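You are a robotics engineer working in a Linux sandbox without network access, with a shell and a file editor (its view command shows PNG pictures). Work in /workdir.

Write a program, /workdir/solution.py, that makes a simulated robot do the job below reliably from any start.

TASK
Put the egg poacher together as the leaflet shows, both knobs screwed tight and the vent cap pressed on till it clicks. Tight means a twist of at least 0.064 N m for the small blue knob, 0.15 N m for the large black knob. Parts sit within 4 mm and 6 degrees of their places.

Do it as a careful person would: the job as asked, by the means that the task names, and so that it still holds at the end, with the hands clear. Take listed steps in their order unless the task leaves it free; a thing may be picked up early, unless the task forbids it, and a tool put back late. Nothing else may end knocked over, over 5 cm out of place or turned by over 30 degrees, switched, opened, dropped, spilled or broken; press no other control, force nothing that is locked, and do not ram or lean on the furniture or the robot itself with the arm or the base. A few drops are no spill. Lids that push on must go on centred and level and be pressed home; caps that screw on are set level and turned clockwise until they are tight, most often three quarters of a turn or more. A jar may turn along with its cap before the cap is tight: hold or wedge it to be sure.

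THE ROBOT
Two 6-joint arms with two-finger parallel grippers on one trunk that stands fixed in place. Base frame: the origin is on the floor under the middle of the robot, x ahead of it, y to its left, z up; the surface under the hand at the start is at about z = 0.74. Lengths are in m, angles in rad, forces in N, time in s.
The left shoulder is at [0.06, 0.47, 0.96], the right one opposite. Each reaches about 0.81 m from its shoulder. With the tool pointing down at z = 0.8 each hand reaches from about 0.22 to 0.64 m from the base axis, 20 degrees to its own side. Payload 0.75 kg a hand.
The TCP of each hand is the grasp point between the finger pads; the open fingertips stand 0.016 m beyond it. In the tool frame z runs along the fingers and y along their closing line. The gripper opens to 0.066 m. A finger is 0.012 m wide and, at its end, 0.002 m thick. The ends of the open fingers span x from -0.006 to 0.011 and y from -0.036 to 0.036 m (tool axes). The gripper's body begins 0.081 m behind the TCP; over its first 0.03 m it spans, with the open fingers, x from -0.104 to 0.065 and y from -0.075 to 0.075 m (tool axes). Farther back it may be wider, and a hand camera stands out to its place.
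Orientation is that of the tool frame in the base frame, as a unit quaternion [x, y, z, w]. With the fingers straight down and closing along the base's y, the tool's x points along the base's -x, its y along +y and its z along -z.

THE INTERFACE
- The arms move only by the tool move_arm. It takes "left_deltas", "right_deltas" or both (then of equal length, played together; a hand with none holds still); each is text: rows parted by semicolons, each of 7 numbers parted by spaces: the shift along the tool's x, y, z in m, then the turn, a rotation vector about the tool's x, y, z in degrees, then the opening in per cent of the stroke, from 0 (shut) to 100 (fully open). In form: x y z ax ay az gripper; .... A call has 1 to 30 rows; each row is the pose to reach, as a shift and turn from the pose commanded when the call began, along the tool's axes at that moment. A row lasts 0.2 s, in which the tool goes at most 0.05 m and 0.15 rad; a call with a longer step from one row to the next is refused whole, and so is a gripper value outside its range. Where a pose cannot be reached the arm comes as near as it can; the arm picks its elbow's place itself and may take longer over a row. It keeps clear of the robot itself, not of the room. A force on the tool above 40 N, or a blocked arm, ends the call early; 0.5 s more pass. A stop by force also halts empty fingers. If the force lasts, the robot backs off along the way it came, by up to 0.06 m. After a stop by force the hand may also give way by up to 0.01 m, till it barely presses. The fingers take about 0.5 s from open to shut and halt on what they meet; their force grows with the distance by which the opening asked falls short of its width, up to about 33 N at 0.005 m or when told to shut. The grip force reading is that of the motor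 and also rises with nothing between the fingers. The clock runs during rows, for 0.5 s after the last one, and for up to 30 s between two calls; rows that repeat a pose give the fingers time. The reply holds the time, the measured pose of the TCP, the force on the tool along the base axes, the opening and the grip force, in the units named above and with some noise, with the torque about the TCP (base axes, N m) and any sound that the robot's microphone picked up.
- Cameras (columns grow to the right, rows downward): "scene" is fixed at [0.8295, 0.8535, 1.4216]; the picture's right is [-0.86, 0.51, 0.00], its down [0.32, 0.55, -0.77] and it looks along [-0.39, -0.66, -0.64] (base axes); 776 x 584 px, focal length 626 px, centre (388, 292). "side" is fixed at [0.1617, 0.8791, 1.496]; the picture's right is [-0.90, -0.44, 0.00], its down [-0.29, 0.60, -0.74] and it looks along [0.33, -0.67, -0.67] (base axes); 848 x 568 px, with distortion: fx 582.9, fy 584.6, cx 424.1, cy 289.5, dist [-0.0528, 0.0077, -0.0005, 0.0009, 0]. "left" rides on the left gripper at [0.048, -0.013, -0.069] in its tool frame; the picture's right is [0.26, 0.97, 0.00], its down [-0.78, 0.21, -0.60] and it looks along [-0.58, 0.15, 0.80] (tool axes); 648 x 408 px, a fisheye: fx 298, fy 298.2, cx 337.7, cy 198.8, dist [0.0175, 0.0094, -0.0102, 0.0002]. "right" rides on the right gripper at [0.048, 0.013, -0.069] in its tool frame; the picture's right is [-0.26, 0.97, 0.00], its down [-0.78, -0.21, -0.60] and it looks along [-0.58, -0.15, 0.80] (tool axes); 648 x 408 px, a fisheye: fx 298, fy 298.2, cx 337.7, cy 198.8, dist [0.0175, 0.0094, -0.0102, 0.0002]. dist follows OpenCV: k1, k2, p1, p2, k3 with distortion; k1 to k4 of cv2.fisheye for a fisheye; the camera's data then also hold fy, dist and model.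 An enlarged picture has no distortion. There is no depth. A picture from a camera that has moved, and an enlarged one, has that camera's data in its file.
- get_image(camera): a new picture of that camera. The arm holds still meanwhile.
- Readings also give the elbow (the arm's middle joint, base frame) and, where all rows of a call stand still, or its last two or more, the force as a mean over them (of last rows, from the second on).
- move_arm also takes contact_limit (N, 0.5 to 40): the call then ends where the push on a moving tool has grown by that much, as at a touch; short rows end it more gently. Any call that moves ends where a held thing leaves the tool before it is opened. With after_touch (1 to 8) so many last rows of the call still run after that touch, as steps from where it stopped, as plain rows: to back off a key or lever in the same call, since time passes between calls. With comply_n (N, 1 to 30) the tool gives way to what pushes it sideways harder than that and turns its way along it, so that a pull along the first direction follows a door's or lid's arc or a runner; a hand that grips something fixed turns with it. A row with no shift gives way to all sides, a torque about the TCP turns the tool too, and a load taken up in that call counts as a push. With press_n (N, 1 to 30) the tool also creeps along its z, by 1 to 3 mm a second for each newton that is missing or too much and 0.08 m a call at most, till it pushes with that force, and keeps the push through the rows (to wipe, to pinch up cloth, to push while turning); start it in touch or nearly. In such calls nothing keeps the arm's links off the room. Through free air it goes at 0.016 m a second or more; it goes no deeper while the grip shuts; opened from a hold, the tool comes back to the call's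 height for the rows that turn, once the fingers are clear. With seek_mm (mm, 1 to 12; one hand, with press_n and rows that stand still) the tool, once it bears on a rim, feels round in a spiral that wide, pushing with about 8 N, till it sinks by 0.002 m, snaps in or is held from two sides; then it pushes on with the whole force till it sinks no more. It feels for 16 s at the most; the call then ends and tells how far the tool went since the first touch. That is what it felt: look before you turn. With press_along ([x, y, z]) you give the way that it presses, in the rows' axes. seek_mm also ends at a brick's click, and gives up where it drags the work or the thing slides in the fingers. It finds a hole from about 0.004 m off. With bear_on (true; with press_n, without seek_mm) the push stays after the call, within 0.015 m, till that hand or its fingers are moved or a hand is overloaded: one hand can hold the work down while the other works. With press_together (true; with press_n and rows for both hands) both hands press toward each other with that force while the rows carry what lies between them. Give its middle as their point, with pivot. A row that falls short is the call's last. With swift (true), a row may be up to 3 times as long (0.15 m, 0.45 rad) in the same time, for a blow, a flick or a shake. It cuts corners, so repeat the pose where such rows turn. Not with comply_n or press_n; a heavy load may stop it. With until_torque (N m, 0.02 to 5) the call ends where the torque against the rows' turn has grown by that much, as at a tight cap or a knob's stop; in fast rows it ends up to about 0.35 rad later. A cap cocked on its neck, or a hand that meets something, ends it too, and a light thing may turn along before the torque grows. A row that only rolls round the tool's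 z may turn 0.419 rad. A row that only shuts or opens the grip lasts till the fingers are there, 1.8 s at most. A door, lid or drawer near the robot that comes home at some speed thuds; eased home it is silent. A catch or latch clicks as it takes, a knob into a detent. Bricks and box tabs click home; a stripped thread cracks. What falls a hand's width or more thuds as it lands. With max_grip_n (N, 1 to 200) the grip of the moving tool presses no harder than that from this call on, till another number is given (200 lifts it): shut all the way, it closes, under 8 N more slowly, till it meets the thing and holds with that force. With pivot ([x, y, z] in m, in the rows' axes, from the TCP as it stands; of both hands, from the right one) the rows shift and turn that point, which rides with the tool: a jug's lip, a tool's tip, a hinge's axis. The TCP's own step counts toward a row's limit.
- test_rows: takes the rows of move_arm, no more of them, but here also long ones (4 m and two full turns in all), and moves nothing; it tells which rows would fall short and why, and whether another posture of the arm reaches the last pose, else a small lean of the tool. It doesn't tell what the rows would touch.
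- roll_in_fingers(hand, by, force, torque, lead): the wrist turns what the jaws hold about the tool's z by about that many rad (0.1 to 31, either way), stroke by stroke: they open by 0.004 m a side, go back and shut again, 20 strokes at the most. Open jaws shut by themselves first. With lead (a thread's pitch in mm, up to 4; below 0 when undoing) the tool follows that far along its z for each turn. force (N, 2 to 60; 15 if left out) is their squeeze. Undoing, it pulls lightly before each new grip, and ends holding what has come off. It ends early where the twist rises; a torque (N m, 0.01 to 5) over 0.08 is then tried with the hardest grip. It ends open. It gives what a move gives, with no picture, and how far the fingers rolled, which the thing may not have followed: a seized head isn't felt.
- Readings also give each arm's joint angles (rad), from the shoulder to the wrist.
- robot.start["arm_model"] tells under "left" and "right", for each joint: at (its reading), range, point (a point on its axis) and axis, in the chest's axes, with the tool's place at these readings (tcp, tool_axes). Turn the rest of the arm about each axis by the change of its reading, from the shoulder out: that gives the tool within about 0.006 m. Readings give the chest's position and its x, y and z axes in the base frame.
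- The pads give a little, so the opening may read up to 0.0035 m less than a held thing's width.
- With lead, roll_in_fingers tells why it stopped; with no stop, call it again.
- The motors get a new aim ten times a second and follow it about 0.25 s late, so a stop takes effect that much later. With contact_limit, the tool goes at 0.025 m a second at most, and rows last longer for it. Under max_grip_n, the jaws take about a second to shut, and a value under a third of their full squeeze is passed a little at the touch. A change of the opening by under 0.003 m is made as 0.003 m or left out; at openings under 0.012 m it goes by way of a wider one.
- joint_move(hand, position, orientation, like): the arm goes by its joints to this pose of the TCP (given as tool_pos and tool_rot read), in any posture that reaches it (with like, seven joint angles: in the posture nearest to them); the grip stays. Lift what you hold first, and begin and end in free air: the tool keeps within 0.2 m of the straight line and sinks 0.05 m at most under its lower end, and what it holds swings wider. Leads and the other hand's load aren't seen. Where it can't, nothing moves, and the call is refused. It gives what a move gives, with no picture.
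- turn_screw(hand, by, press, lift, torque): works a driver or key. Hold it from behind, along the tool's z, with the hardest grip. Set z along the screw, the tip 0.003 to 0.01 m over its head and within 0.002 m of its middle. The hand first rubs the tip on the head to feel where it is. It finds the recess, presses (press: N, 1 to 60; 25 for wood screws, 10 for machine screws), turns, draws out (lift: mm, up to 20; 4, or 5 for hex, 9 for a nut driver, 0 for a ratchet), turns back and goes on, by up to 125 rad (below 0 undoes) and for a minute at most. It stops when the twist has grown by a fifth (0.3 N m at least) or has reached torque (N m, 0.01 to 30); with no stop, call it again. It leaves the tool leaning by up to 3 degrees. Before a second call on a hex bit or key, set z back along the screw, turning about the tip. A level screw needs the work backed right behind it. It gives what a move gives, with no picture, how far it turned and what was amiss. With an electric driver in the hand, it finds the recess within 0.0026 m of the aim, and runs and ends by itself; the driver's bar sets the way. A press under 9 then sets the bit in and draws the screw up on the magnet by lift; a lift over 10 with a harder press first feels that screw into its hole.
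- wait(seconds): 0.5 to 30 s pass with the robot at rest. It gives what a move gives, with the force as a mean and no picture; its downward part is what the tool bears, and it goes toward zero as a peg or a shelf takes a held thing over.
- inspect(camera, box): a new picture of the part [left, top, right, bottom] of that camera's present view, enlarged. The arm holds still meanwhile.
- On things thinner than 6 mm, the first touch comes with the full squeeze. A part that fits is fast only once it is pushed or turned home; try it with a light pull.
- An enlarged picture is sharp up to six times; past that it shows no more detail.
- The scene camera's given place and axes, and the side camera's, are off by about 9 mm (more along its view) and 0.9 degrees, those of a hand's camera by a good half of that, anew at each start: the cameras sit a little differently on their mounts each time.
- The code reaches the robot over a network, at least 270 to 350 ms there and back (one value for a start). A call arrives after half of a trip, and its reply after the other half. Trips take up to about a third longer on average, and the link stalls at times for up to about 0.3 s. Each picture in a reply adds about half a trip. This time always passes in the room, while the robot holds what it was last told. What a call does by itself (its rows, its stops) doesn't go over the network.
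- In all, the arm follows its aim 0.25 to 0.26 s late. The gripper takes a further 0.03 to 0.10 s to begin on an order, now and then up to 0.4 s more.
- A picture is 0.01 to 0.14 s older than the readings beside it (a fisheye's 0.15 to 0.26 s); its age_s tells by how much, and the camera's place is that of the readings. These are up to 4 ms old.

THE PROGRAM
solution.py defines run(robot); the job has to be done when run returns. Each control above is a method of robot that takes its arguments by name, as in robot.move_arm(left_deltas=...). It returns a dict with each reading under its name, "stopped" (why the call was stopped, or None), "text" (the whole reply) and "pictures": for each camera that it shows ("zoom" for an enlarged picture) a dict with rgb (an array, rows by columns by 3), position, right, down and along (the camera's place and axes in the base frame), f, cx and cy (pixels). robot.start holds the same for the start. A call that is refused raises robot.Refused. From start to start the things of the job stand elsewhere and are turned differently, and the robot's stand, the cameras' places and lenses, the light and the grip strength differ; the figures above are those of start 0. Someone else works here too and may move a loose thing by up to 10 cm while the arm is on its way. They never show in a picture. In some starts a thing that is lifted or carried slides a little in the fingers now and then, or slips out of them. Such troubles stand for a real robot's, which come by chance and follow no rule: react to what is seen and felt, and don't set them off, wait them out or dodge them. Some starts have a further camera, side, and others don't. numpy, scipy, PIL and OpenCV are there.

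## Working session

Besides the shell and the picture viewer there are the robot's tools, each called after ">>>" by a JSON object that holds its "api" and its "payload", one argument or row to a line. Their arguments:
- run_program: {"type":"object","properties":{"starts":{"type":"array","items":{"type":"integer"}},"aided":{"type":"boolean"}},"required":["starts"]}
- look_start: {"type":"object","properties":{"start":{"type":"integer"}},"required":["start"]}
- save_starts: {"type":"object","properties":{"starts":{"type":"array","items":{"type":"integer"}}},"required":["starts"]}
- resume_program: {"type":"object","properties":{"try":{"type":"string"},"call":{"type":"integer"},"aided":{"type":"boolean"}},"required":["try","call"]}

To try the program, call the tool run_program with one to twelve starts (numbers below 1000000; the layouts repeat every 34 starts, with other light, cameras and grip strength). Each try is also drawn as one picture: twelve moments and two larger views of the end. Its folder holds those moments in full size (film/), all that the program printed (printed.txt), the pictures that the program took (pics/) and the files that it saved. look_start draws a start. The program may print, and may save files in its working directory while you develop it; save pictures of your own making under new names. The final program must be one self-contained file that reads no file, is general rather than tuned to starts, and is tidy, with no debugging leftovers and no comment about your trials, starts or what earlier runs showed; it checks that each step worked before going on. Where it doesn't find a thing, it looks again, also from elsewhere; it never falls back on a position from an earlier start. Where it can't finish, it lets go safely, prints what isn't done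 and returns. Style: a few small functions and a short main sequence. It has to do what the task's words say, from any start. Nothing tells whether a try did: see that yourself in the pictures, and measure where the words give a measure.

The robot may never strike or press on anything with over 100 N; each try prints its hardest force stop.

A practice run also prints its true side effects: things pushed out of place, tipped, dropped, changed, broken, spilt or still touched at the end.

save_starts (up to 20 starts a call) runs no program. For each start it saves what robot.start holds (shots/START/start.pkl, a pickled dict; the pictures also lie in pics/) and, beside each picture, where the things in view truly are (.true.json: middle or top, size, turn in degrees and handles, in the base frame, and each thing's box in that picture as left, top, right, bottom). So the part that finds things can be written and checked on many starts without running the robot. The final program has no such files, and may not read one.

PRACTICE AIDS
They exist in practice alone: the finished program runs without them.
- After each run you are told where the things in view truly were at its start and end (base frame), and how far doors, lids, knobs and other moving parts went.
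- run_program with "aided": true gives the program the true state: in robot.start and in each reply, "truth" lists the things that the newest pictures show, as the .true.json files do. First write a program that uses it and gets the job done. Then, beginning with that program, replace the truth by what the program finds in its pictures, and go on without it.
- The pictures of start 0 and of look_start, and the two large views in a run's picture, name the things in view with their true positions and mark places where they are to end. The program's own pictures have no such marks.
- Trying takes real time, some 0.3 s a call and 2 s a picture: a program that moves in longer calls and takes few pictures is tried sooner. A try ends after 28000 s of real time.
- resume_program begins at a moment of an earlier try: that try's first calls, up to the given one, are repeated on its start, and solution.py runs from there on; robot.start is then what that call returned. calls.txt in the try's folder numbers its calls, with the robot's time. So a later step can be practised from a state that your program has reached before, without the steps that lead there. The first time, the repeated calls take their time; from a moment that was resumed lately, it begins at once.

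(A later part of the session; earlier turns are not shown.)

```bash
cd /workdir; export OMP_NUM_THREADS=1; cat dev/build.sh dev/mockall.sh; nproc; cat src/a_head.py src/b_vision.py
```

```text
#!/bin/bash
# build.sh [tail files...] -> dev/core.py (library only) and solution.py (library + tails)
cd /workdir; cat src/[a-f]_*.py > dev/core.py
if [ $# -gt 0 ]; then cat dev/core.py "$@" > solution.py; fi
cd /workdir; export OMP_NUM_THREADS=1; a=${1:-0}
timeout 400 python3 dev/mock.py $(seq $((a+17)) $((a+33))) > /tmp/m2.txt 2>&1 &
timeout 400 python3 dev/mock.py $(seq $a $((a+16))) > /tmp/m1.txt 2>&1; wait; cat /tmp/m1.txt /tmp/m2.txt | sed 's/>l:cup(1) //g; s/ looks//' | cut -c1-${2:-300}
1
"""Assemble the egg poacher as its leaflet shows.

The pan is drawn to where both hands can work upright. Every part is found and
steered by the hand cameras, which calibrate the arms on the large round parts.
Lengths are in m, except in the part tables, which are in mm.
"""
from contextlib import suppress
from copy import copy
from dataclasses import dataclass
from itertools import product

import cv2
import numpy as np
from scipy.ndimage import gaussian_filter1d, maximum_filter1d
from scipy.spatial import ConvexHull
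from scipy.spatial.transform import Rotation

MM, DEG = 0.001, np.pi / 180
TABLE = 0.74
PLATFORM = np.array([0.174, 0.835])  # the x of the front and the z of the top of the robot's own platform
AREA = np.array([[0.17, -0.85], [0.83, 0.85]])
UP = np.array([0.0, 0.0, 1.0])
DOWN = np.diag([-1.0, 1.0, -1.0])
STROKE = 0.066

# Contrasts across an outline: weights of the steps in red, green and blue, and of the step's size.
METAL, RIM, BOSS, PALE = (1.6, 0, -1, 0), (1.6, 0, -1.6, 0), (3, -6, 3, 0.4), (0.1, 0.3, 0.7, 0)
DARK, BLACK = (-0.33, -0.33, -0.33, 0), (0.6, -0.3, -1.2, 0)
YELLOW, RED, BLUE = (0.6, 0.2, -0.8, 0), (0.9, -0.5, -0.4, 0), (-1.3, 0, 1.3, 0)


@dataclass(frozen=True, eq=False)
class Part:
    """A round part: rings of (radius, height), a colour contrast that marks it, and details.

    Holes and discs are (x, y, radius, low, high, colour); lobes make an outline rough.
    """
    name: str
    rings: tuple
    colour: tuple
    height: float
    count: int = 1
    holes: tuple = ()
    discs: tuple = ()
    period: float = 0
    rough: float = 0

    @property
    def radius(self):
        return max(r for r, _ in self.rings) * MM

    @property
    def waist(self):
        return np.mean([z for r, z in self.rings if r * MM == self.radius]) * MM

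    def lowest(self, tilt):
        """The height of its lowest point over its origin when it is tilted by this angle."""
        return min(z * np.cos(tilt) - r * np.sin(tilt) for r, z in ((0, 0), *self.rings)) * MM


CUP_HOLES = tuple((56 * np.cos(a), 56 * np.sin(a), 32, 0, 2.5, METAL) for a in np.arange(45, 360, 90) * DEG)
LID_BOSSES = ((0, 0, 7, 54, 54, BOSS), (56, 0, 10, 48.5, 48.5, BOSS))
PAN = Part("pan", ((104, 62),), RIM, 62, period=360 * DEG)
CARRIER = Part("carrier", ((98, 1), (98, 2.5)), METAL, 22.5, holes=CUP_HOLES, period=90 * DEG)
LID = Part("lid", ((104, 10.5),), RIM, 62, discs=LID_BOSSES, period=360 * DEG)
CUP = Part("cup", ((17, 0), (25, 8), (35, 26), (35, 29)), YELLOW, 49, count=4,
           holes=((0, 0, 28.4, 29, 29, PALE),), period=360 * DEG)
COLLAR = Part("collar", ((25, 0), (25, 7.3), (24.3, 8)), BLACK, 8)
BLUE_KNOB = Part("blue knob", ((8.5, 0), (11.6, 7), (11.6, 18.7), (9.8, 21)), BLUE, 21, rough=0.7)
BLACK_KNOB = Part("black knob", ((11, 0), (17.1, 14), (17.1, 26.5), (14.9, 29)), BLACK, 29, rough=0.8)
CAP = Part("vent cap", ((9, 0), (9, 15), (6.8, 16.8)), RED, 17)
VENT = Part("vent", ((10, 42.5), (10, 48.5)), BOSS, 56.5, discs=((0, 0, 10, 48.5, 48.5, BOSS),), rough=0.7)
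LARGE = (PAN, CARRIER, LID)
SMALL = (CUP, COLLAR, BLUE_KNOB, BLACK_KNOB, CAP)
TIPPY = (BLUE_KNOB, BLACK_KNOB, CAP)


class Failure(Exception):
    """A step that could not be done."""


# ---------------------------------------------------------------- geometry

def rot(vector):
    return cv2.Rodrigues(np.asarray(vector, float))[0]


def rotvec(matrix):
    return Rotation.from_matrix(matrix).as_rotvec()


def frame(position, axes=np.eye(3)):
    pose = np.eye(4)
    pose[:3, :3], pose[:3, 3] = axes, position
    return pose


def upright(xy, z, yaw=0.0):
    return frame([xy[0], xy[1], z], rot(yaw * UP))


def tilted(yaw, tilt):
    return rot(yaw * UP) @ rot([0, tilt, 0])


def resting(part, xy, yaw, tilt, level=TABLE):
    """The pose of a part that rests at a level with its waist over `xy` and its axis tilted toward `yaw`."""
    return frame(np.r_[xy, level - part.lowest(tilt)] - heading(yaw) * np.sin(tilt) * part.waist, tilted(yaw, tilt))


def leaning(point, yaw, lean, way):
    """The tool pose at a point: camera looking toward `yaw`, fingers leaning toward `way`."""
    return frame(point, rot(np.cross(heading(way), UP) * lean) @ rot(yaw * UP) @ DOWN)


def lifted(pose, height):
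    return frame(pose[:3, 3] + height * UP, pose[:3, :3])


def backed(pose, distance):
    return pose @ frame(-distance * UP)


def inverse(pose):
    return frame(-pose[:3, :3].T @ pose[:3, 3], pose[:3, :3].T)


def apply(pose, points):
    return points @ pose[:3, :3].T + pose[:3, 3]


def nudged(pose, twist):
    return frame(pose[:3, 3] + twist[:3], rot(twist[3:]) @ pose[:3, :3])


def twist_between(pose, goal):
    return np.r_[goal[:3, 3] - pose[:3, 3], rotvec(goal[:3, :3] @ pose[:3, :3].T)]


def shift_matrix(lever):
    """Maps a twist to the same motion about a point that lies `lever` away."""
    matrix = np.eye(6)
    matrix[:3, 3:] = np.cross(lever, np.eye(3))
    return matrix


def damped_step(jacobian, miss, damping):
    return np.linalg.solve(jacobian.T @ jacobian + damping * np.eye(jacobian.shape[1]), jacobian.T @ miss)


def heading(angle):
    return np.stack([np.cos(angle), np.sin(angle), 0 * angle], -1)


def bearing(vector):
    return np.arctan2(vector[1], vector[0])


def wrap(angle, period=2 * np.pi):
    return (angle + period / 2) % period - period / 2


def norm(vector):
    return np.linalg.norm(vector, axis=-1)


def by_platform(point, within=0.08):
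    return point[0] < PLATFORM[0] + within


# ---------------------------------------------------------------- vision

YAWS = np.arange(0, 360, 3) * DEG


class View:
    """A hand-camera picture with its colours scaled so that the table is white."""

    def __init__(self, picture, white):
        self.lens = picture
        self.rgb = cv2.GaussianBlur(picture["rgb"].astype(np.float32), (0, 0), 0.8) / white
        self.free = (cv2.blur(picture["rgb"], (5, 5)).max(2) > 8).astype(np.uint8)
        self.free = cv2.erode(self.free, np.ones((7, 7)), borderValue=0)
        self.camera = np.eye(4)
        self.spread = np.zeros((6, 6))

    def pixels(self, points):
        lens, ray = self.lens, apply(inverse(self.camera), points)
        off_axis = np.hypot(ray[..., 0], ray[..., 1]) + 1e-12
        angle = np.minimum(np.arctan2(off_axis, ray[..., 2]), 1.5)
        scale = angle * np.polyval([*lens["dist"][::-1], 1], angle ** 2) / off_axis
        return ray[..., :2] * scale[..., None] * [lens["f"], lens["fy"]] + [lens["cx"] - 0.5, lens["cy"] - 0.5]

    def within(self, pose):
        """The same view for points that are given in the frame of this pose."""
        view = copy(self)
        view.camera = inverse(pose) @ self.camera
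        return view

    def sample(self, pixels, image=None):
        image = self.rgb if image is None else image
        return cv2.remap(image, pixels.astype(np.float32), None, cv2.INTER_LINEAR)

    def colours(self, points):
        """The colours at a table of points, and which of them show."""
        pixels = self.pixels(points)
        return self.sample(pixels), self.sample(pixels, self.free)

    def hide_part(self, part, pose):
        around = heading(np.arange(0, 360, 15) * DEG)
        rings = (*part.rings, (part.rings[-1][0], part.height))
        self.hide(apply(pose, np.vstack([r * around + z * UP for r, z in rings]) * MM))

    def hide(self, points, margin=5):
        """Ignore the part of the picture that the hull of these points covers."""
        hull = cv2.convexHull(self.pixels(points).round().astype(np.int32))
        cv2.fillConvexPoly(self.free, hull, 0)
        cv2.polylines(self.free, [hull], True, 0, 2 * margin)


def circle_edges(rings, colour, eye, count, centre=(0, 0), hole=False):
    """Points, tangents and colours of the silhouette of stacked rings; the part lies to their left."""
    rings, centre = np.array(rings) * MM, np.r_[centre, 0] * MM
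    out = heading(np.linspace(0, 2 * np.pi, count, endpoint=False))
    scale = eye[2] / (eye[2] - rings[:, 1])
    support = (rings[:, 0] + (out @ (centre - eye))[:, None]) * scale
    ring = rings[support.argmin(1) if hole else support.argmax(1)]
    points = centre + out * ring[:, :1] + UP * ring[:, 1:]
    return points, np.cross(UP, out) * (-1 if hole else 1), np.tile(colour, (count, 1))


def hull_edges(rings, colour, eye, count):
    """The same for stacked rings that are seen from the side or from below."""
    points = np.vstack([r * heading(YAWS[::2]) + z * UP for r, z in rings]) * MM
    back, across = eye / norm(eye), np.linalg.svd(eye[None])[2][1]
    flat = (points - eye) @ np.c_[across, np.cross(back, across)] / ((eye - points) @ back)[:, None]
    corners = ConvexHull(flat).vertices
    corners = np.r_[corners, corners[0]]
    length = np.r_[0, np.cumsum(norm(np.diff(flat[corners], axis=0)))]
    border = np.transpose([np.interp(np.linspace(0, length[-1], 2 * count + 1), length, axis) for axis in points[corners].T])
    tangents = np.diff(border[::2], axis=0)
    return border[1::2], tangents / norm(tangents)[:, None], np.tile(colour, (count, 1))


def outline(part, view, pose, rings=True, details=True):
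    """A part's edges as this view sees them, in the part's frame; the details off its axis need its true yaw."""
    eye = apply(inverse(pose), view.camera[:3, 3])
    colour = DARK if part.colour is BLACK and pose[2, 3] > TABLE + 0.04 else part.colour
    sideways = part in (CUP, *TIPPY) and eye[2] < 0.5 * norm(eye)
    edges = [(hull_edges if sideways else circle_edges)(part.rings, colour, eye, 120 if part in LARGE else 48)] * rings
    for x, y, r, low, high, colour in part.holes + part.discs:
        if (details or x == y == 0) and not sideways:
            edges.append(circle_edges(((r, low), (r, high)), colour, eye, 28, (x, y), bool(part.holes)))
    return [np.vstack(column) for column in zip(*edges)]


def edge_profiles(view, edges, pose, reach, grain=1.0):
    """Contrast across each edge point at offsets up to `reach` grains of so many px, and the offsets' Jacobian."""
    points, tangents = apply(pose, edges[0]), edges[1] @ pose[:3, :3].T
    at = view.pixels(points)
    along = view.pixels(points + 1e-5 * tangents) - at
    along /= norm(along)[:, None] + 1e-12
    normal = along[:, ::-1] * [-1, 1]
    slope = np.stack([((view.pixels(points + 1e-5 * axis) - at) * normal).sum(1) for axis in np.eye(3)], 1) / 1e-5
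    jacobian = np.hstack([slope, np.cross(points - pose[:3, 3], slope)]) / grain
    line = at[:, None] + grain * np.arange(-reach - 1.5, reach + 1.6, 0.5)[:, None] * normal[:, None]
    rgb = np.mean([view.sample(line + grain * side * along[:, None]) for side in (-1.5, 0, 1.5)], 0)
    step = rgb[:, :-6] - rgb[:, 6:]
    contrast = (np.dstack([step, norm(step)]) * edges[2][:, None]).sum(2)
    free = view.sample(line, view.free)[:, 3:-3] > 0
    return contrast * free, jacobian, free[:, 2 * reach]


def search_twist(contrast, jacobian, start, spread, rng):
    """The twist within the prior that puts the most edge points on a contrast."""
    reach = contrast.shape[1] // 2
    evidence = np.clip(contrast / 0.2, 0, 1)
    weight, rows = np.linalg.inv(spread), np.arange(len(jacobian))
    scatter = np.linalg.inv(weight + jacobian.T @ jacobian / len(rows) * (4 / reach) ** 2)
    best = np.zeros(6)
    for blur in reach * np.array([0.2, 0.14, 0.1, 0.07, 0.05, 0.03, 0.02]):
        table = gaussian_filter1d(maximum_filter1d(evidence, int(blur) + 1), blur / 2 + 0.5)
        table[:, [0, -1]] = 0
        trials = best + rng.standard_normal((600, 6)) @ np.linalg.cholesky(scatter).T
        column = np.clip(np.rint(2 * trials @ jacobian.T) + reach, 0, 2 * reach).astype(int)
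        score = table[rows, column].sum(1) - ((trials + start) @ weight * (trials + start)).sum(1) / 2
        elite = trials[np.argsort(score)[-20:]]
        best, scatter = elite[-8:].mean(0), np.cov(elite.T) + 0.15 * scatter
    return best


@dataclass
class Fit:
    """Where a part was seen, how surely, and the share of its outline that showed and matched."""
    pose: np.ndarray
    spread: np.ndarray
    shown: float
    match: float
    distance: float

    @property
    def xy(self):
        return self.pose[:2, 3]

    @property
    def yaw(self):
        return bearing(self.pose[:, 0])

    @property
    def quality(self):
        return self.match ** 2 * self.shown * 0.25 / max(self.distance, 0.25)


def fit_edges(view, model, guess, spread, reach, rough=0.0):
    """Fit model(pose) -> edges, which are true within `rough`, to the picture from a guess with this covariance."""
    pose, rng = guess, np.random.default_rng(0)
    grain = max(1, rough * view.lens["f"] / norm(guess[:3, 3] - view.camera[:3, 3]))
    reach = max(4, int(reach / grain))
    while reach > 3:
        contrast, jacobian, _ = edge_profiles(view, model(pose), pose, reach, grain)
        pose = nudged(pose, search_twist(contrast, jacobian, twist_between(guess, pose), spread, rng))
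        reach //= 3
    weight, offsets = np.linalg.inv(spread), np.arange(-3, 3.1, 0.5)
    for softness in (1.5, 1.0, 0.7, 0.6):
        contrast, jacobian, shown = edge_profiles(view, model(pose), pose, 3, grain)
        peak = contrast[:, 1:-1].argmax(1) + 1
        before, top, after = (contrast[np.arange(len(peak)), peak + k] for k in (-1, 0, 1))
        miss = offsets[peak] + (after - before) / (4 * (2 * top - before - after) + 1e-9)
        found = (top > 0.05) & (top >= after) & (top >= before) & (before * after > 0)
        miss = np.where(found, miss, 0)
        trust = found * np.clip(top / 0.15, 0, 1) / (1 + (miss / softness) ** 2) ** 2
        normal = jacobian.T * trust @ jacobian + weight
        pull = jacobian.T @ (trust * miss) - weight @ twist_between(guess, pose)
        pose = nudged(pose, np.linalg.solve(normal, pull))
    match = (trust * shown).sum() / (shown.sum() + 1e-9)
    return Fit(pose, np.linalg.inv(normal), shown.mean(), match, norm(pose[:3, 3] - view.camera[:3, 3]))


def fit_part(view, part, guess, slack, details=True, doubt=0):
    """Fit a part that lies within about `slack` of the guess, as high and as tilted but for a covariance of doubt."""
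    shift = shift_matrix(guess[:3, 3] - view.camera[:3, 3])
    spread = shift @ view.spread @ shift.T + np.diag([slack, slack, MM, 0.004, 0.004, 0.1]) ** 2 + doubt
    blur = 2.5 * np.sqrt(slack ** 2 + spread[2, 2] / 2) * view.lens["f"] / norm(guess[:3, 3] - view.camera[:3, 3])
    return fit_edges(view, lambda pose: outline(part, view, pose, True, details), guess, spread, min(blur, 30), part.rough * MM)


def likeness(part, rgb):
    """How much each colour looks like the part (0 to 1)."""
    red, green, blue = np.moveaxis(np.log(rgb + 0.03), -1, 0)
    warmth, tint, light = red - blue, green - (red + blue) / 2, rgb.mean(-1)
    metal = ((warmth + 0.02) / 0.08, (0.02 - tint) / 0.015)
    black = ((0.85 - light) / 0.3 + np.maximum(warmth, 0) / 0.2, (0.8 - abs(warmth)) / 0.3)
    tests = {
        PAN: metal, CARRIER: metal, COLLAR: black, BLACK_KNOB: black,
        CUP: ((green - blue) / 0.5, (warmth - 0.3) / 0.5),
        CAP: ((red - green - 0.1) / 0.5, -tint / 0.15),
        BLUE_KNOB: ((-warmth - 0.2) / 0.25, (light - 0.15) / 0.1),
        LID: ((tint + 0.012) / 0.02, (0.17 - abs(warmth - 0.18)) / 0.04)}
    return np.clip(np.minimum(*tests[part]), 0, 1)


def candidates(view, part, box, height):
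    """Places in the box that a ring of the part's contrast surrounds."""
    cell = min(part.radius / 4, 4 * MM)
    span = int(1.5 * part.radius / cell)
    axes = [np.arange(low - span * cell, high + (span + 1) * cell, cell) for low, high in box.T]
    grid = np.stack(np.broadcast_arrays(*np.ix_(*axes), height + part.waist), -1)
    pixels = view.pixels(grid)
    level = view.rgb @ np.float32(METAL[:3]) * 4 if part in LARGE else likeness(part, view.rgb)
    slope = np.array(np.gradient(cv2.GaussianBlur(view.sample(pixels, level), (0, 0), 0.8)))
    slope *= cv2.erode(view.sample(pixels, view.free), np.ones((3, 3))) / (np.hypot(*slope) + 0.12)
    offset = np.mgrid[-span:span + 1, -span:span + 1] * cell
    ring = np.exp(-((np.hypot(*offset) - part.radius) / (1.4 * cell)) ** 2)
    score = sum(cv2.filter2D(slope[k], -1, -offset[k] / part.radius * ring / ring.sum()) for k in (0, 1))
    score, grid = score[span:-span, span:-span], grid[span:-span, span:-span]
    peaks = (score == cv2.dilate(score, np.ones((span, span)))) & (score > 0.12) & (norm(grid - view.camera[:3, 3]) < 0.6)
    return grid[peaks][np.argsort(-score[peaks])][:part.count + 2, :2]


def filling(view, part, pose):
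    """How well the colours inside the outline suit the part."""
    shares = (0.2, 0.93) if part is CARRIER else (0.5, 0.7)
    points = np.multiply.outer(shares, heading(np.arange(0, 360, 15) * DEG)) * part.radius + UP * part.waist
    rgb, free = view.colours(apply(pose, points))
    return (likeness(part, rgb) * free).sum() / (free.sum() + 1)


def spun(points):
    """The points at each of the trial yaws."""
    return np.array([points @ rot(-yaw * UP) for yaw in YAWS])


def detail_votes(view, part, origin):
    """For each yaw, how well the part's holes or discs lie on contrasts."""
    points, tangents, colours = outline(part, view, frame(origin), rings=False)
    edges = np.vstack(spun(points)), np.vstack(spun(tangents)), np.tile(colours, (len(YAWS), 1))
    contrast, _, shown = edge_profiles(view, edges, frame(origin), 2)
    evidence = np.where(shown, np.clip(contrast.max(1) / 0.2, 0, 1) - 0.3, 0).reshape(len(YAWS), -1)
    return (evidence - np.median(evidence, 0)).mean(1) * 2


def handle_votes(view, origin):
    """For each yaw, how much the picture shows a grey bar, less blue than its sides, where the pan's handle would be."""
    axis = origin + spun(np.array([[x, 0, 40] for x in range(130, 240, 8)]) * MM)
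    across = np.cross(heading(YAWS)[:, None], view.camera[:3, 3] - axis)
    across /= norm(across)[..., None]
    rgb, free = map(np.array, zip(*(view.colours(axis + offset * MM * across) for offset in (-5, 5, -19, 19))))
    blueness = np.log(rgb + 0.05) @ [-0.9, 0.3, 0.7]
    ridge = np.clip((blueness[2:] - blueness[:2]).min(0) / 0.08, -0.5, 1) - 0.25
    votes = (np.where(likeness(CUP, rgb[:2]).max(0) < 0.2, ridge, -0.5) * free.min(0)).mean(1)
    return maximum_filter1d(votes, 3, mode="wrap").clip(-0.1)


def tab_votes(view, origin):
    """For each yaw, how well the picture suits a cup's tab there: steps at its sides, yellow beyond the flange."""
    eye = view.camera[:3, 3] - origin
    if eye[2] < 0.06:
        return np.zeros(len(YAWS))

    def on_flange(spots):
        local = spun(np.array(spots) * MM)
        return eye + (local - eye) * (eye[2] - 29 * MM) / (eye[2] - local[..., 2:])

    profile = [(31.5, z) for z in range(30, 47, 4)] + [(30.5, 48), (32.5, 48)]
    sides = on_flange([[x, y, z] for y in (-9, 9) for x, z in profile])
    turn = max(norm(eye) / 6.3, 0.048) * UP
    (one, one_free), (other, other_free) = (view.colours(origin + sides @ rot(side * turn)) for side in (-1, 1))
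    steps = np.clip(norm(one - other) / (0.075 * norm(one + other) + 0.02), 0, 1) - 0.25
    face = on_flange([[31.5, y, z] for y in np.arange(-7.5, 8, 2.5) for z in (39, 44, 48)])
    rgb, free = view.colours(origin + face)
    yellow = (norm(face[..., :2]) > 36.5 * MM) * (likeness(CUP, rgb) - 0.5)
    return (steps * one_free * other_free).mean(1) + (yellow * free).mean(1)


def vent_votes(view, origin):
    """For each yaw, how well the picture suits the lid's vent there: an even disc unlike the glass and its stub."""
    middle = origin + spun(np.array([[56, 0, 48.5]]) * MM)
    around = heading(np.arange(0, 360, 22.5) * DEG)
    stub = np.vstack([1.5 * around[::4] + z * UP for z in (1, 4, 7)])
    disc, disc_free = view.colours(middle + 7.5 * MM * around)
    own = np.median(disc, 1, keepdims=True)

    def unlike(spots, usual):
        rgb, free = view.colours(middle + spots * MM)
        difference = norm((rgb - own) @ np.array([[0.2, -1.5, 1.2], [0.2, 3, 0], [0.2, -1.5, -1.2]]))
        return ((np.clip(difference / 0.15, 0, 1) - usual) * free).mean(1)

    glassy = np.clip(np.log(own[:, 0] + 0.03) @ [-0.5, 1, -0.5] / 0.03, -0.3, 1)
    votes = unlike(12.5 * around, 0.5) - unlike(7.5 * around, 0.2) + 0.6 * unlike(stub, 0.5) - (1 + glassy) / 2
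    return maximum_filter1d((votes + detail_votes(view, LID, origin)) * disc_free.mean(1), 3, mode="wrap").clip(-0.1)


def yaw_votes(view, part, origin):
    if part is CARRIER:
        return detail_votes(view, part, origin)
    return {CUP: tab_votes, LID: vent_votes, PAN: handle_votes}[part](view, origin)


def elected(votes):
    """The yaw that the votes point to."""
    smooth = gaussian_filter1d(votes, 1.5, mode="wrap")
    near = abs(wrap(YAWS - YAWS[smooth.argmax()])) < 20 * DEG
    floor = 0.6 * smooth.max() + 0.4 * smooth[near].min()
    return bearing(near * np.maximum(smooth - floor, 0) @ heading(YAWS))


def end_vote(view, part, pose):
    """How well the end that faces the camera suits the pose (-1 to 1): the foot has a bore, the top has none."""
    eye = apply(inverse(pose), view.camera[:3, 3])
    points = np.multiply.outer((1.5, 6.3), heading(YAWS[::10])) + UP * (part.height if eye[2] > 0 else 0)
    inner, outer = view.colours(apply(pose, points * MM))[0].mean((1, 2)) + 0.02
    return np.clip(abs(np.log(outer / inner)) / 0.15 - 1, -1, 1) * np.clip(-3 * eye[2] / norm(eye), -1, 1)


def lid_vote(view, pose):
    """How well the inside of a rim suits the lid rather than the pan: it is all tinted and has a boss."""
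    boss = edge_profiles(view, outline(LID, view, pose, False, False), pose, 2)[0].max(1)
    points = np.multiply.outer((26, 47, 68, 83), heading(YAWS[::3])) + 30 * UP
    rgb, free = view.colours(apply(pose, points * MM))
    clear = (np.log(rgb + 0.03) @ [-0.5, 1, -0.5] < -0.016) * free
    return 4 * np.clip(boss / 0.2, 0, 1).mean() - 1.5 - 5 * clear.sum() / (free.sum() + 1)


def fit_views(views, part, pose, doubt):
    """Fit a part to several views in turn; returns its pose and how well that suits them."""
    merit, shown, slack = 0, 0, 5 * MM
    for view in views:
        fit = fit_part(view, part, pose, slack, False, doubt)
        pose, doubt, slack = fit.pose, fit.spread, MM / 2
        vote = end_vote(view, part, pose) if part in TIPPY else lid_vote(view, pose) if part is LID else 0
        merit += fit.match * fit.shown * (1 + 0.4 * vote)
        shown += fit.shown
    return pose, merit / max(shown, 2)


def find(view, part, box=AREA, height=TABLE, bare=True):
    """Well-matching fits of the part standing inside the box, best first. A bare part shows its own colour."""
    fits = []
    for xy in candidates(view, part, box, height):
        if bare and filling(view, part, upright(xy, height)) < 0.2:
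            continue
        fit = fit_part(view, part, upright(xy, height), 8 * MM if part in LARGE else 4 * MM, False)
        if part in (CARRIER, LID):
            yaw = elected(yaw_votes(view, part, fit.pose[:3, 3]))
            fit = fit_part(view, part, upright(fit.xy, height, yaw), 3 * MM)
        fresh = all(norm(fit.xy - other.xy) > part.radius for other in fits)
        if fresh and fit.match > 0.25 and fit.shown > 0.45 and (not bare or filling(view, part, fit.pose) + fit.match / 3 > 0.45):
            fits.append(fit)
    return sorted(fits, key=lambda fit: -fit.match)


def find_large(view):
    """The pan, carrier and lid as far as this view shows them clearly."""
    found = {}
    fits = [(part, fit) for part in LARGE for fit in find(view, part)[:1] if fit.match > 0.4]
    for part, fit in sorted(fits, key=lambda pair: -pair[1].match):
        if all(norm(fit.xy - other.xy) > 0.16 for other in found.values()):
            found[part] = fit
    return found


def bare_table(view, points):
    """Which of these points show the table's own colour."""
    rgb, free = view.colours(points)
    red, green, blue = np.moveaxis(np.log(rgb + 0.03), -1, 0)
    return (abs(red - blue + 0.04) < 0.15) & (abs(green - (red + blue) / 2) < 0.04) & (green > -0.7) & (free > 0)


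def credit(view, part, fit):
    """How much a fit counts, by its outline, its colours and the bare table round it."""
    around = np.r_[fit.xy, TABLE] + np.multiply.outer(part.radius + np.array([0.008, 0.018]), heading(YAWS[::5]))
    return fit.quality * filling(view, part, fit.pose) * (0.1 + bare_table(view, around).mean())


def finger_corners(opening, side, length):
    """A finger's cross-section at this distance behind its tip, in the tool frame."""
    tip = np.array([[-1.4, 0, 15.8], [8.4, 0, 15.8], [8.4, 1.9, 15.8], [-1.4, 1.9, 15.8]]) * MM
    taper = np.array([[-0.35, 0.093, -1], [0.2, 0.093, -1], [0.203, 0.425, -1], [-0.2, 0.425, -1]])
    return (tip + length * taper + [0, opening / 2, 0]) * [1, side, 1]


def finger_edges(opening):
    """The fingers' silhouette as the hand camera sees it."""
    points, tangents = [], []
    for side in (-1, 1):
        tip, root = finger_corners(opening, side, 0), finger_corners(opening, side, 0.03)
        for start, end, count in ((root[0], tip[0], 14), (tip[0], tip[1], 8), (tip[2], root[2], 14)):
            points.append(np.linspace(start, end, count + 4)[2:-2])
            tangents.append(np.tile(side * (start - end) / norm(end - start), (count, 1)))
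    return np.vstack(points), np.vstack(tangents), np.tile(DARK, (len(np.vstack(points)), 1))
```

```bash
cd /workdir; cat src/c_arm.py
```

```text
# ---------------------------------------------------------------- arms

JOINTS = [0, 1, 3, 4, 5, 6]
ROLL = 2.85
STIFFNESS = np.array([250, 250, 250, 100, 145, 25])
HOLD = np.array([0, -15, -4, 0, 0, 0]) * 1e-3  # the command's lead over the joints at the start and after a stop
ERROR_SIZE = np.array([15, 25, 35, 50, 50, 40, 0.7, 0.3, 0.5, 6, 6, 6, 2, 2, 3]) * 1e-3


class Arm:
    """One arm with its hand camera.

    `error` holds what the readings don't tell: six joint offsets, the camera's
    offset on its mount and a shift of the base. Poses are true poses throughout.
    """

    def __init__(self, robot, name):
        self.robot, self.name, start = robot, name, robot.start
        model, picture = start["arm_model"][name], start["pictures"][name]
        self.zero, self.limits = np.array(model["at"])[JOINTS], np.array(model["range"])[JOINTS]
        self.pivots = np.array(model["point"])[JOINTS] + start["chest position"]
        self.axes = np.array(model["axis"])[JOINTS]
        self.axes /= norm(self.axes)[:, None]
        self.shoulder = self.pivots[1]
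        self.rest = frame(np.add(model["tcp"], start["chest position"]), rot(rotvec(np.transpose(model["tool_axes"]))))
        self.stated_mount = self.mount = inverse(self.rest) @ camera_pose(picture)
        self.q, self.command, self.sag = self.zero.copy(), self.zero + HOLD, np.zeros(6)
        self.reading, self.asked, self.heard = start, STROKE, ""
        self.load, self.held = None, np.eye(4)
        self.clockwise = np.eye(6)[5] * np.sign(self.axes[5] @ self.rest[:3, 2])
        self.white = table_colour(picture["rgb"])
        self.error, self.sightings, self.landmarks, self.mount_match = np.zeros(15), [], {}, 0
        at_tool = np.c_[self.chain(self.q)[1][:3], np.zeros((3, 9))] / (6 * MM)
        self.prior = np.diag(ERROR_SIZE ** -2.0) + at_tool.T @ at_tool
        self.error_spread = np.linalg.inv(self.prior)
        self.calibrate_mount(picture)

    def read(self, key):
        return np.array(self.reading[f"{self.name}_{key}"])

    # -- kinematics

    def chain(self, q):
        """The tool pose and its Jacobian at these joint angles."""
        motion, axes, pivots = np.eye(4), [], []
        for axis, pivot, angle in zip(self.axes, self.pivots, q - self.zero):
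            axes.append(motion[:3, :3] @ axis)
            pivots.append(apply(motion, pivot))
            turn = rot(axis * angle)
            motion = motion @ frame(pivot - turn @ pivot, turn)
        pose = motion @ self.rest
        return pose, np.hstack([np.cross(axes, pose[:3, 3] - pivots), axes]).T

    def true_chain(self, q):
        pose, jacobian = self.chain(q + self.error[:6])
        pose[:3, 3] += self.error[12:]
        return pose, jacobian

    @property
    def tool(self):
        return self.true_chain(self.q)[0]

    def reach(self, q):
        return norm(self.chain(q)[0][:2, 3] - self.shoulder[:2])

    def play(self, q):
        """How far each joint's command can go to and fro before friction lets the joint follow."""
        return np.array([4, 18 + 44 * self.reach(q), 16, 5, 8, 8]) * 1e-3

    def holding(self, q):
        """The command that bears the arm's weight at these joint angles, in the middle of the play."""
        return q + np.array([0, -40 * self.reach(q), -8, 0, 0, 0]) * 1e-3 + self.sag

    def solve(self, goal, q=None, spare=0.2):
        """Joint angles for a tool pose with the forearm unturned, or None where it is out of reach with so much bend to spare."""
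        if norm(backed(goal, 0.2)[:3, 3] - self.shoulder) > 0.62:
            return None
        if q is None:
            swing = -self.outward(goal[:, 3])
            q = np.array([swing, 0.7, 1.3, 0, 1.1, wrap(swing + bearing(-goal[:3, 0]))])
        for _ in range(20):
            pose, jacobian = self.true_chain(q)
            miss = twist_between(pose, goal)
            if abs(miss).max() < 1e-5:
                q = np.r_[q[:5], np.clip(wrap(q[5]), -3, 3)]
                inside = (q > self.limits[:, 0] + 0.03) & (q < self.limits[:, 1] - 0.03)
                return q if inside.all() and q[2] > 0.1 + spare and abs(q[3]) < 1.6 and q[4] > 0.05 + spare / 2 else None
            step = damped_step(jacobian, miss, 1e-7)
            q = q + step * min(1, 0.4 / abs(step).max())
        return None

    def solve_all(self, goals):
        """Joint angles for all these poses, or None unless there is room for corrections at each."""
        joints = []
        for goal in goals:
            joints.append(self.solve(goal))
            if joints[-1] is None or abs(joints[-1][5]) > ROLL:
                return None
        return np.array(joints)

    def must_solve(self, goal, q=None):
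        q = self.solve(goal, q, spare=0)
        if q is None:
            raise Failure(f"a pose is out of the {self.name} arm's reach")
        return q

    def outward(self, point):
        return bearing(point[:2] - self.shoulder[:2])

    def reaching(self, point, yaw):
        """The most upright reachable pose at a point."""
        for lean in np.arange(0, 55, 3) * DEG:
            pose = leaning(point, yaw, lean, self.outward(point))
            if self.solve(pose) is not None:
                return pose
        raise Failure(f"a place is out of the {self.name} arm's reach")

    # -- motion

    def send(self, commands, opening=None, **options):
        """Play joint commands as rows and take in the reply."""
        self.asked = self.asked if opening is None else opening
        origin = inverse(self.chain(self.command)[0])
        poses = [origin @ self.chain(command)[0] for command in commands]
        rows = [np.r_[pose[:3, 3], rotvec(pose[:3, :3]) / DEG, 100 * self.asked / STROKE] for pose in poses]
        steps = np.array([twist_between(a, b) for a, b in zip([np.eye(4)] + poses, poses)])
        if norm(steps[:, :3]).max() > 0.048 or norm(steps[:, 3:]).max() > 0.145:
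            options["swift"] = True
        options[f"{self.name}_deltas"] = ";".join(" ".join(f"{value:.5f}" for value in row) for row in rows)
        try:
            reply = self.robot.move_arm(**options)
        except self.robot.Refused as refusal:
            raise Failure(f"a move was refused ({refusal})") from refusal
        self.command = commands[-1].copy()
        self.take_in(reply)

    def take_in(self, reply):
        self.reading, self.heard = reply, self.heard + reply.get("heard", "")
        q = self.read("joint angles")[JOINTS]
        pose, jacobian = self.chain(q)
        self.q = q + damped_step(jacobian[:3], self.read("tool_pos") - pose[:3, 3], 0.03)
        if reply["stopped"] or "out of reach" in reply["text"]:
            self.command = self.q + HOLD

    def follow(self, path, opening=None, learn=0.03):
        """Run a joint path, leading each joint by its play; correct the sag by up to `learn` from the result."""
        for first in range(0, len(path), 30):
            rows = path[first:first + 30]
            half, before, commands = self.play(rows[-1]) / 2, self.q, []
            lead = np.clip(self.command - self.holding(self.q), -half, half)
            for previous, q in zip([self.q] + rows, rows):
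                lead = np.where(abs(q - previous) > 3e-4, np.sign(q - previous) * half, lead)
                commands.append(self.holding(q) + lead)
            self.send(commands, opening)
            if self.reading["stopped"]:
                raise Failure(f"the {self.name} arm was stopped: {self.reading['stopped']}")
            lag = self.command - self.holding(self.q)
            sliding = (abs(self.q - before) > 2e-3) & (abs(lead) >= half)
            self.sag = self.sag + np.clip(lag - np.where(sliding, lead, np.clip(lag, -half, half)), -learn, learn)

    def move(self, *goals, opening=None, speed=1.0):
        """Go through these tool poses in straight lines, more gently with a load."""
        shift, turn = np.multiply((0.032, 0.09) if self.load else (0.045, 0.25), speed)
        path = [self.q]
        for goal in goals:
            start, end = path[-1], self.must_solve(goal)
            origin, jacobian = self.true_chain(start)
            swing = max(abs(end - start).max(), norm(jacobian[3:] @ (end - start)))
            size = max(norm(goal[:3, 3] - origin[:3, 3]) / shift, swing / turn)
            for t in np.linspace(0, 1, int(size + 2.5) + 1)[1:]:
                share = t * t * (2.5 - 1.5 * t) if size > 2 else t * (2 - t)
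                q = start + share * (end - start)
                on_line = frame(origin[:3, 3] + share * (goal[:3, 3] - origin[:3, 3]), self.true_chain(q)[0][:3, :3])
                exact = self.solve(on_line, q)
                path.append(q if exact is None else exact)
        self.follow(path[1:], opening)

    def raised(self, pose, height):
        """The pose lifted to this height, and drawn in toward the shoulder if need be."""
        pose = lifted(pose, max(0, height - pose[2, 3]))
        inward = -heading(self.outward(pose[:, 3]))
        for distance in np.cumsum(np.arange(30)) * MM:
            drawn = frame(pose[:3, 3] + distance * inward, pose[:3, :3])
            if self.solve(drawn) is not None:
                return drawn
        return pose

    def travel(self, goal, height=TABLE + 0.17, opening=None):
        """Go to a pose by way of a safe height."""
        far = norm(goal[:2, 3] - self.tool[:2, 3]) > 0.01
        ends = [self.raised(pose, height) for pose in (self.tool, goal) if far and pose[2, 3] < height - 0.01]
        self.move(*ends, goal, opening=opening)

    def trim(self, goal, learn=0.005):
        """A short, exact move that leaves elbow and forearm still where they are nearly right."""
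        q = self.solve(goal, self.q, spare=0)
        q = self.q.copy() if q is None else q
        still = [j for j in (2, 3) if abs(q[j] - self.q[j]) < 0.016]
        q[still] = self.q[still]
        pose, jacobian = self.true_chain(q)
        slope, miss = jacobian[np.ix_([0, 1, 2, 5], [0, 1, 4, 5])], twist_between(pose, goal)[[0, 1, 2, 5]]
        q[[0, 1, 4, 5]] += damped_step(slope, miss, 5e-4)
        self.follow([self.q + share * (q - self.q) for share in (0.6, 0.9, 1, 1)], learn=learn)

    def settle(self, goal, tolerance=MM):
        """Trim until the tool is there, or in the end nearly so. What holds it back for good is not taken for sag."""
        sag = self.sag
        for extra in np.array([0, 0, 0, 0.5, 1, 1.5]) * MM:
            miss = twist_between(self.tool, goal)
            if norm(miss[:3] * [1, 1, 0.5]) < tolerance + extra and norm(miss[3:]) < 1.5 * DEG:
                return
            (self.trim if norm(miss[:3]) < 0.04 and norm(miss[3:]) < 8 * DEG else self.move)(goal)
        self.sag = (sag + self.sag) / 2

    def grip(self, opening):
        self.send([self.command], opening)
        return float(self.read("opening"))

    def glide(self, change, rows, **options):
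        """Change the joint command evenly; True if it ran without a stop."""
        self.send([self.command + change * share for share in np.linspace(0, 1, rows + 1)[1:]], **options)
        return not self.reading["stopped"]

    def roll(self, angle, **options):
        """Turn the hand clockwise by this angle, or as far as it goes; True if it ran without a stop."""
        now = self.q @ self.clockwise
        return self.glide(self.clockwise * (np.clip(now + angle, -ROLL, ROLL) - now), 30, **options)

    def bear(self, newtons):
        """Make the soft arm press straight down with about this force; with none, its joints rest where they are."""
        push = self.true_chain(self.q)[1][2] * -newtons / STIFFNESS
        push[1] += np.sign(push[1]) * self.play(self.q)[1] / 2
        self.glide(self.holding(self.q) + push - self.command, 2 + int(newtons / 5))

    def stir(self, middle, width):
        """Feel round this shift in widening loops, by waist and wrist alone; they go both ways, so that nothing rolls along."""
        angles = np.interp(range(30), (1, 7, 21, 28), (0, 5.3, -6, 0))
        spiral = heading(angles)[:, :2] * np.r_[0, np.linspace(0.4, 1, 27), 0.3, 0][:, None] * width
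        changes = np.zeros((30, 6))
        changes[:, [0, 4]] = np.linalg.solve(self.true_chain(self.q)[1][:2, [0, 4]], (middle + spiral).T).T
        self.send(self.command + changes + np.sign(np.diff(changes, axis=0, prepend=0)) * self.play(self.q) / 2)

    # -- camera and calibration

    def camera(self, q):
        """The true camera pose and its Jacobian with respect to `error`."""
        tool, jacobian = self.true_chain(q)
        pose = tool @ nudged(np.eye(4), self.error[6:12]) @ self.mount
        at_tool = np.hstack([jacobian, np.kron(np.eye(2), tool[:3, :3]), np.eye(6, 3)])
        return pose, shift_matrix(pose[:3, 3] - tool[:3, 3]) @ at_tool

    def drift(self, picture):
        """How far the tool had gone on from its last reading when a picture was taken."""
        return twist_between(self.chain(self.q)[0], camera_pose(picture) @ inverse(self.stated_mount))

    def look(self):
        """A view from the hand camera, taken again if the arm was still coming to rest."""
        for _ in range(3):
            picture = self.robot.get_image(camera=self.name)["pictures"][self.name]
            if norm(self.drift(picture) * np.repeat([1, 0.25], 3)) < 3.2 * MM:
                break
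            self.take_in(self.robot.wait(seconds=0.5))
        if self.mount_match < 0.7 and not self.load:
            self.calibrate_mount(picture)
        return self.view_of(picture)

    def view_of(self, picture):
        self.q = self.q + damped_step(self.chain(self.q)[1], self.drift(picture), 2e-4)
        view = View(picture, self.white)
        view.q, view.opening = self.q, float(self.read("opening"))
        self.place_view(view)
        for side in (-1, 1):
            corners = [finger_corners(view.opening, side, length) for length in (*np.arange(0, 0.09, 0.01), 0.11)]
            view.hide(apply(self.tool, np.vstack(corners)), 3)
        return view

    def place_view(self, view):
        view.camera, jacobian = self.camera(view.q)
        view.spread = jacobian @ self.error_spread @ jacobian.T + np.diag([MM] * 3 + [0.004] * 3) ** 2

    def calibrate_mount(self, picture):
        """Find the camera's true place on the hand from the fingers' silhouette."""
        guess = inverse(self.stated_mount)
        shift = shift_matrix(guess[:3, 3])
        spread = shift @ np.diag([3.5 * MM, 3.5 * MM, 7 * MM, 0.008, 0.008, 0.008]) ** 2 @ shift.T
        edges = finger_edges(float(self.read("opening")))
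        fit = fit_edges(View(picture, self.white), lambda _: edges, guess, spread, 45)
        if fit.match > self.mount_match:
            self.mount, self.mount_match = inverse(fit.pose), fit.match

    def note(self, view, fit, landmark, height):
        """Keep the sighting of a level part at a known height."""
        spread = fit.spread[:5, :5] * 4 + np.diag([1.2 * MM, 1.2 * MM, 0.8 * MM, 0.004, 0.004]) ** 2
        self.sightings.append((view.q, inverse(view.camera) @ fit.pose, np.linalg.inv(spread), landmark, height))

    def calibrate(self):
        """Estimate `error` anew from all the sightings."""
        places = {}
        for _ in range(6):
            terms = []
            for q, seen, weight, mark, z in self.sightings:
                camera, jacobian = self.camera(q)
                pose = camera @ seen
                miss = np.r_[pose[:3, 3] - [*places.setdefault(mark, pose[:2, 3]), z], np.cross(UP, pose[:3, 2])[:2]]
                terms.append((mark, miss, (shift_matrix(pose[:3, 3] - camera[:3, 3]) @ jacobian)[:5], weight))
            marks = list(places)
            normal = np.eye(15 + 2 * len(marks))
            normal[:15, :15] = self.prior
            pull = np.r_[-self.prior @ self.error, np.zeros(2 * len(marks))]
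            for mark, miss, jacobian, weight in terms:
                full = np.c_[jacobian, -np.kron([other == mark for other in marks], np.eye(5, 2))]
                weight = weight / (1 + miss @ weight @ miss / 15)
                normal += full.T @ weight @ full
                pull -= full.T @ weight @ miss
            step = np.linalg.solve(normal, pull)
            self.error = self.error + step[:15]
            places = {mark: places[mark] + shift for mark, shift in zip(marks, step[15:].reshape(-1, 2))}
        self.error_spread, self.landmarks = np.linalg.inv(normal)[:15, :15], places


def camera_pose(picture):
    return frame(picture["position"], rot(rotvec(np.transpose([picture[key] for key in ("right", "down", "along")]))))


def table_colour(rgb):
    colours = cv2.blur(rgb, (5, 5))[::4, ::4].reshape(-1, 3).astype(np.float32) + 1
    warmth = np.log(colours[:, 0] / colours[:, 2])
    bluish = (warmth < np.percentile(warmth, 25)) & (colours[:, 1] > 60)
    near = abs(warmth - np.median(warmth[bluish]) - 0.02) < 0.07
    return np.median(colours[near & (colours[:, 1] > 60)], 0)
```

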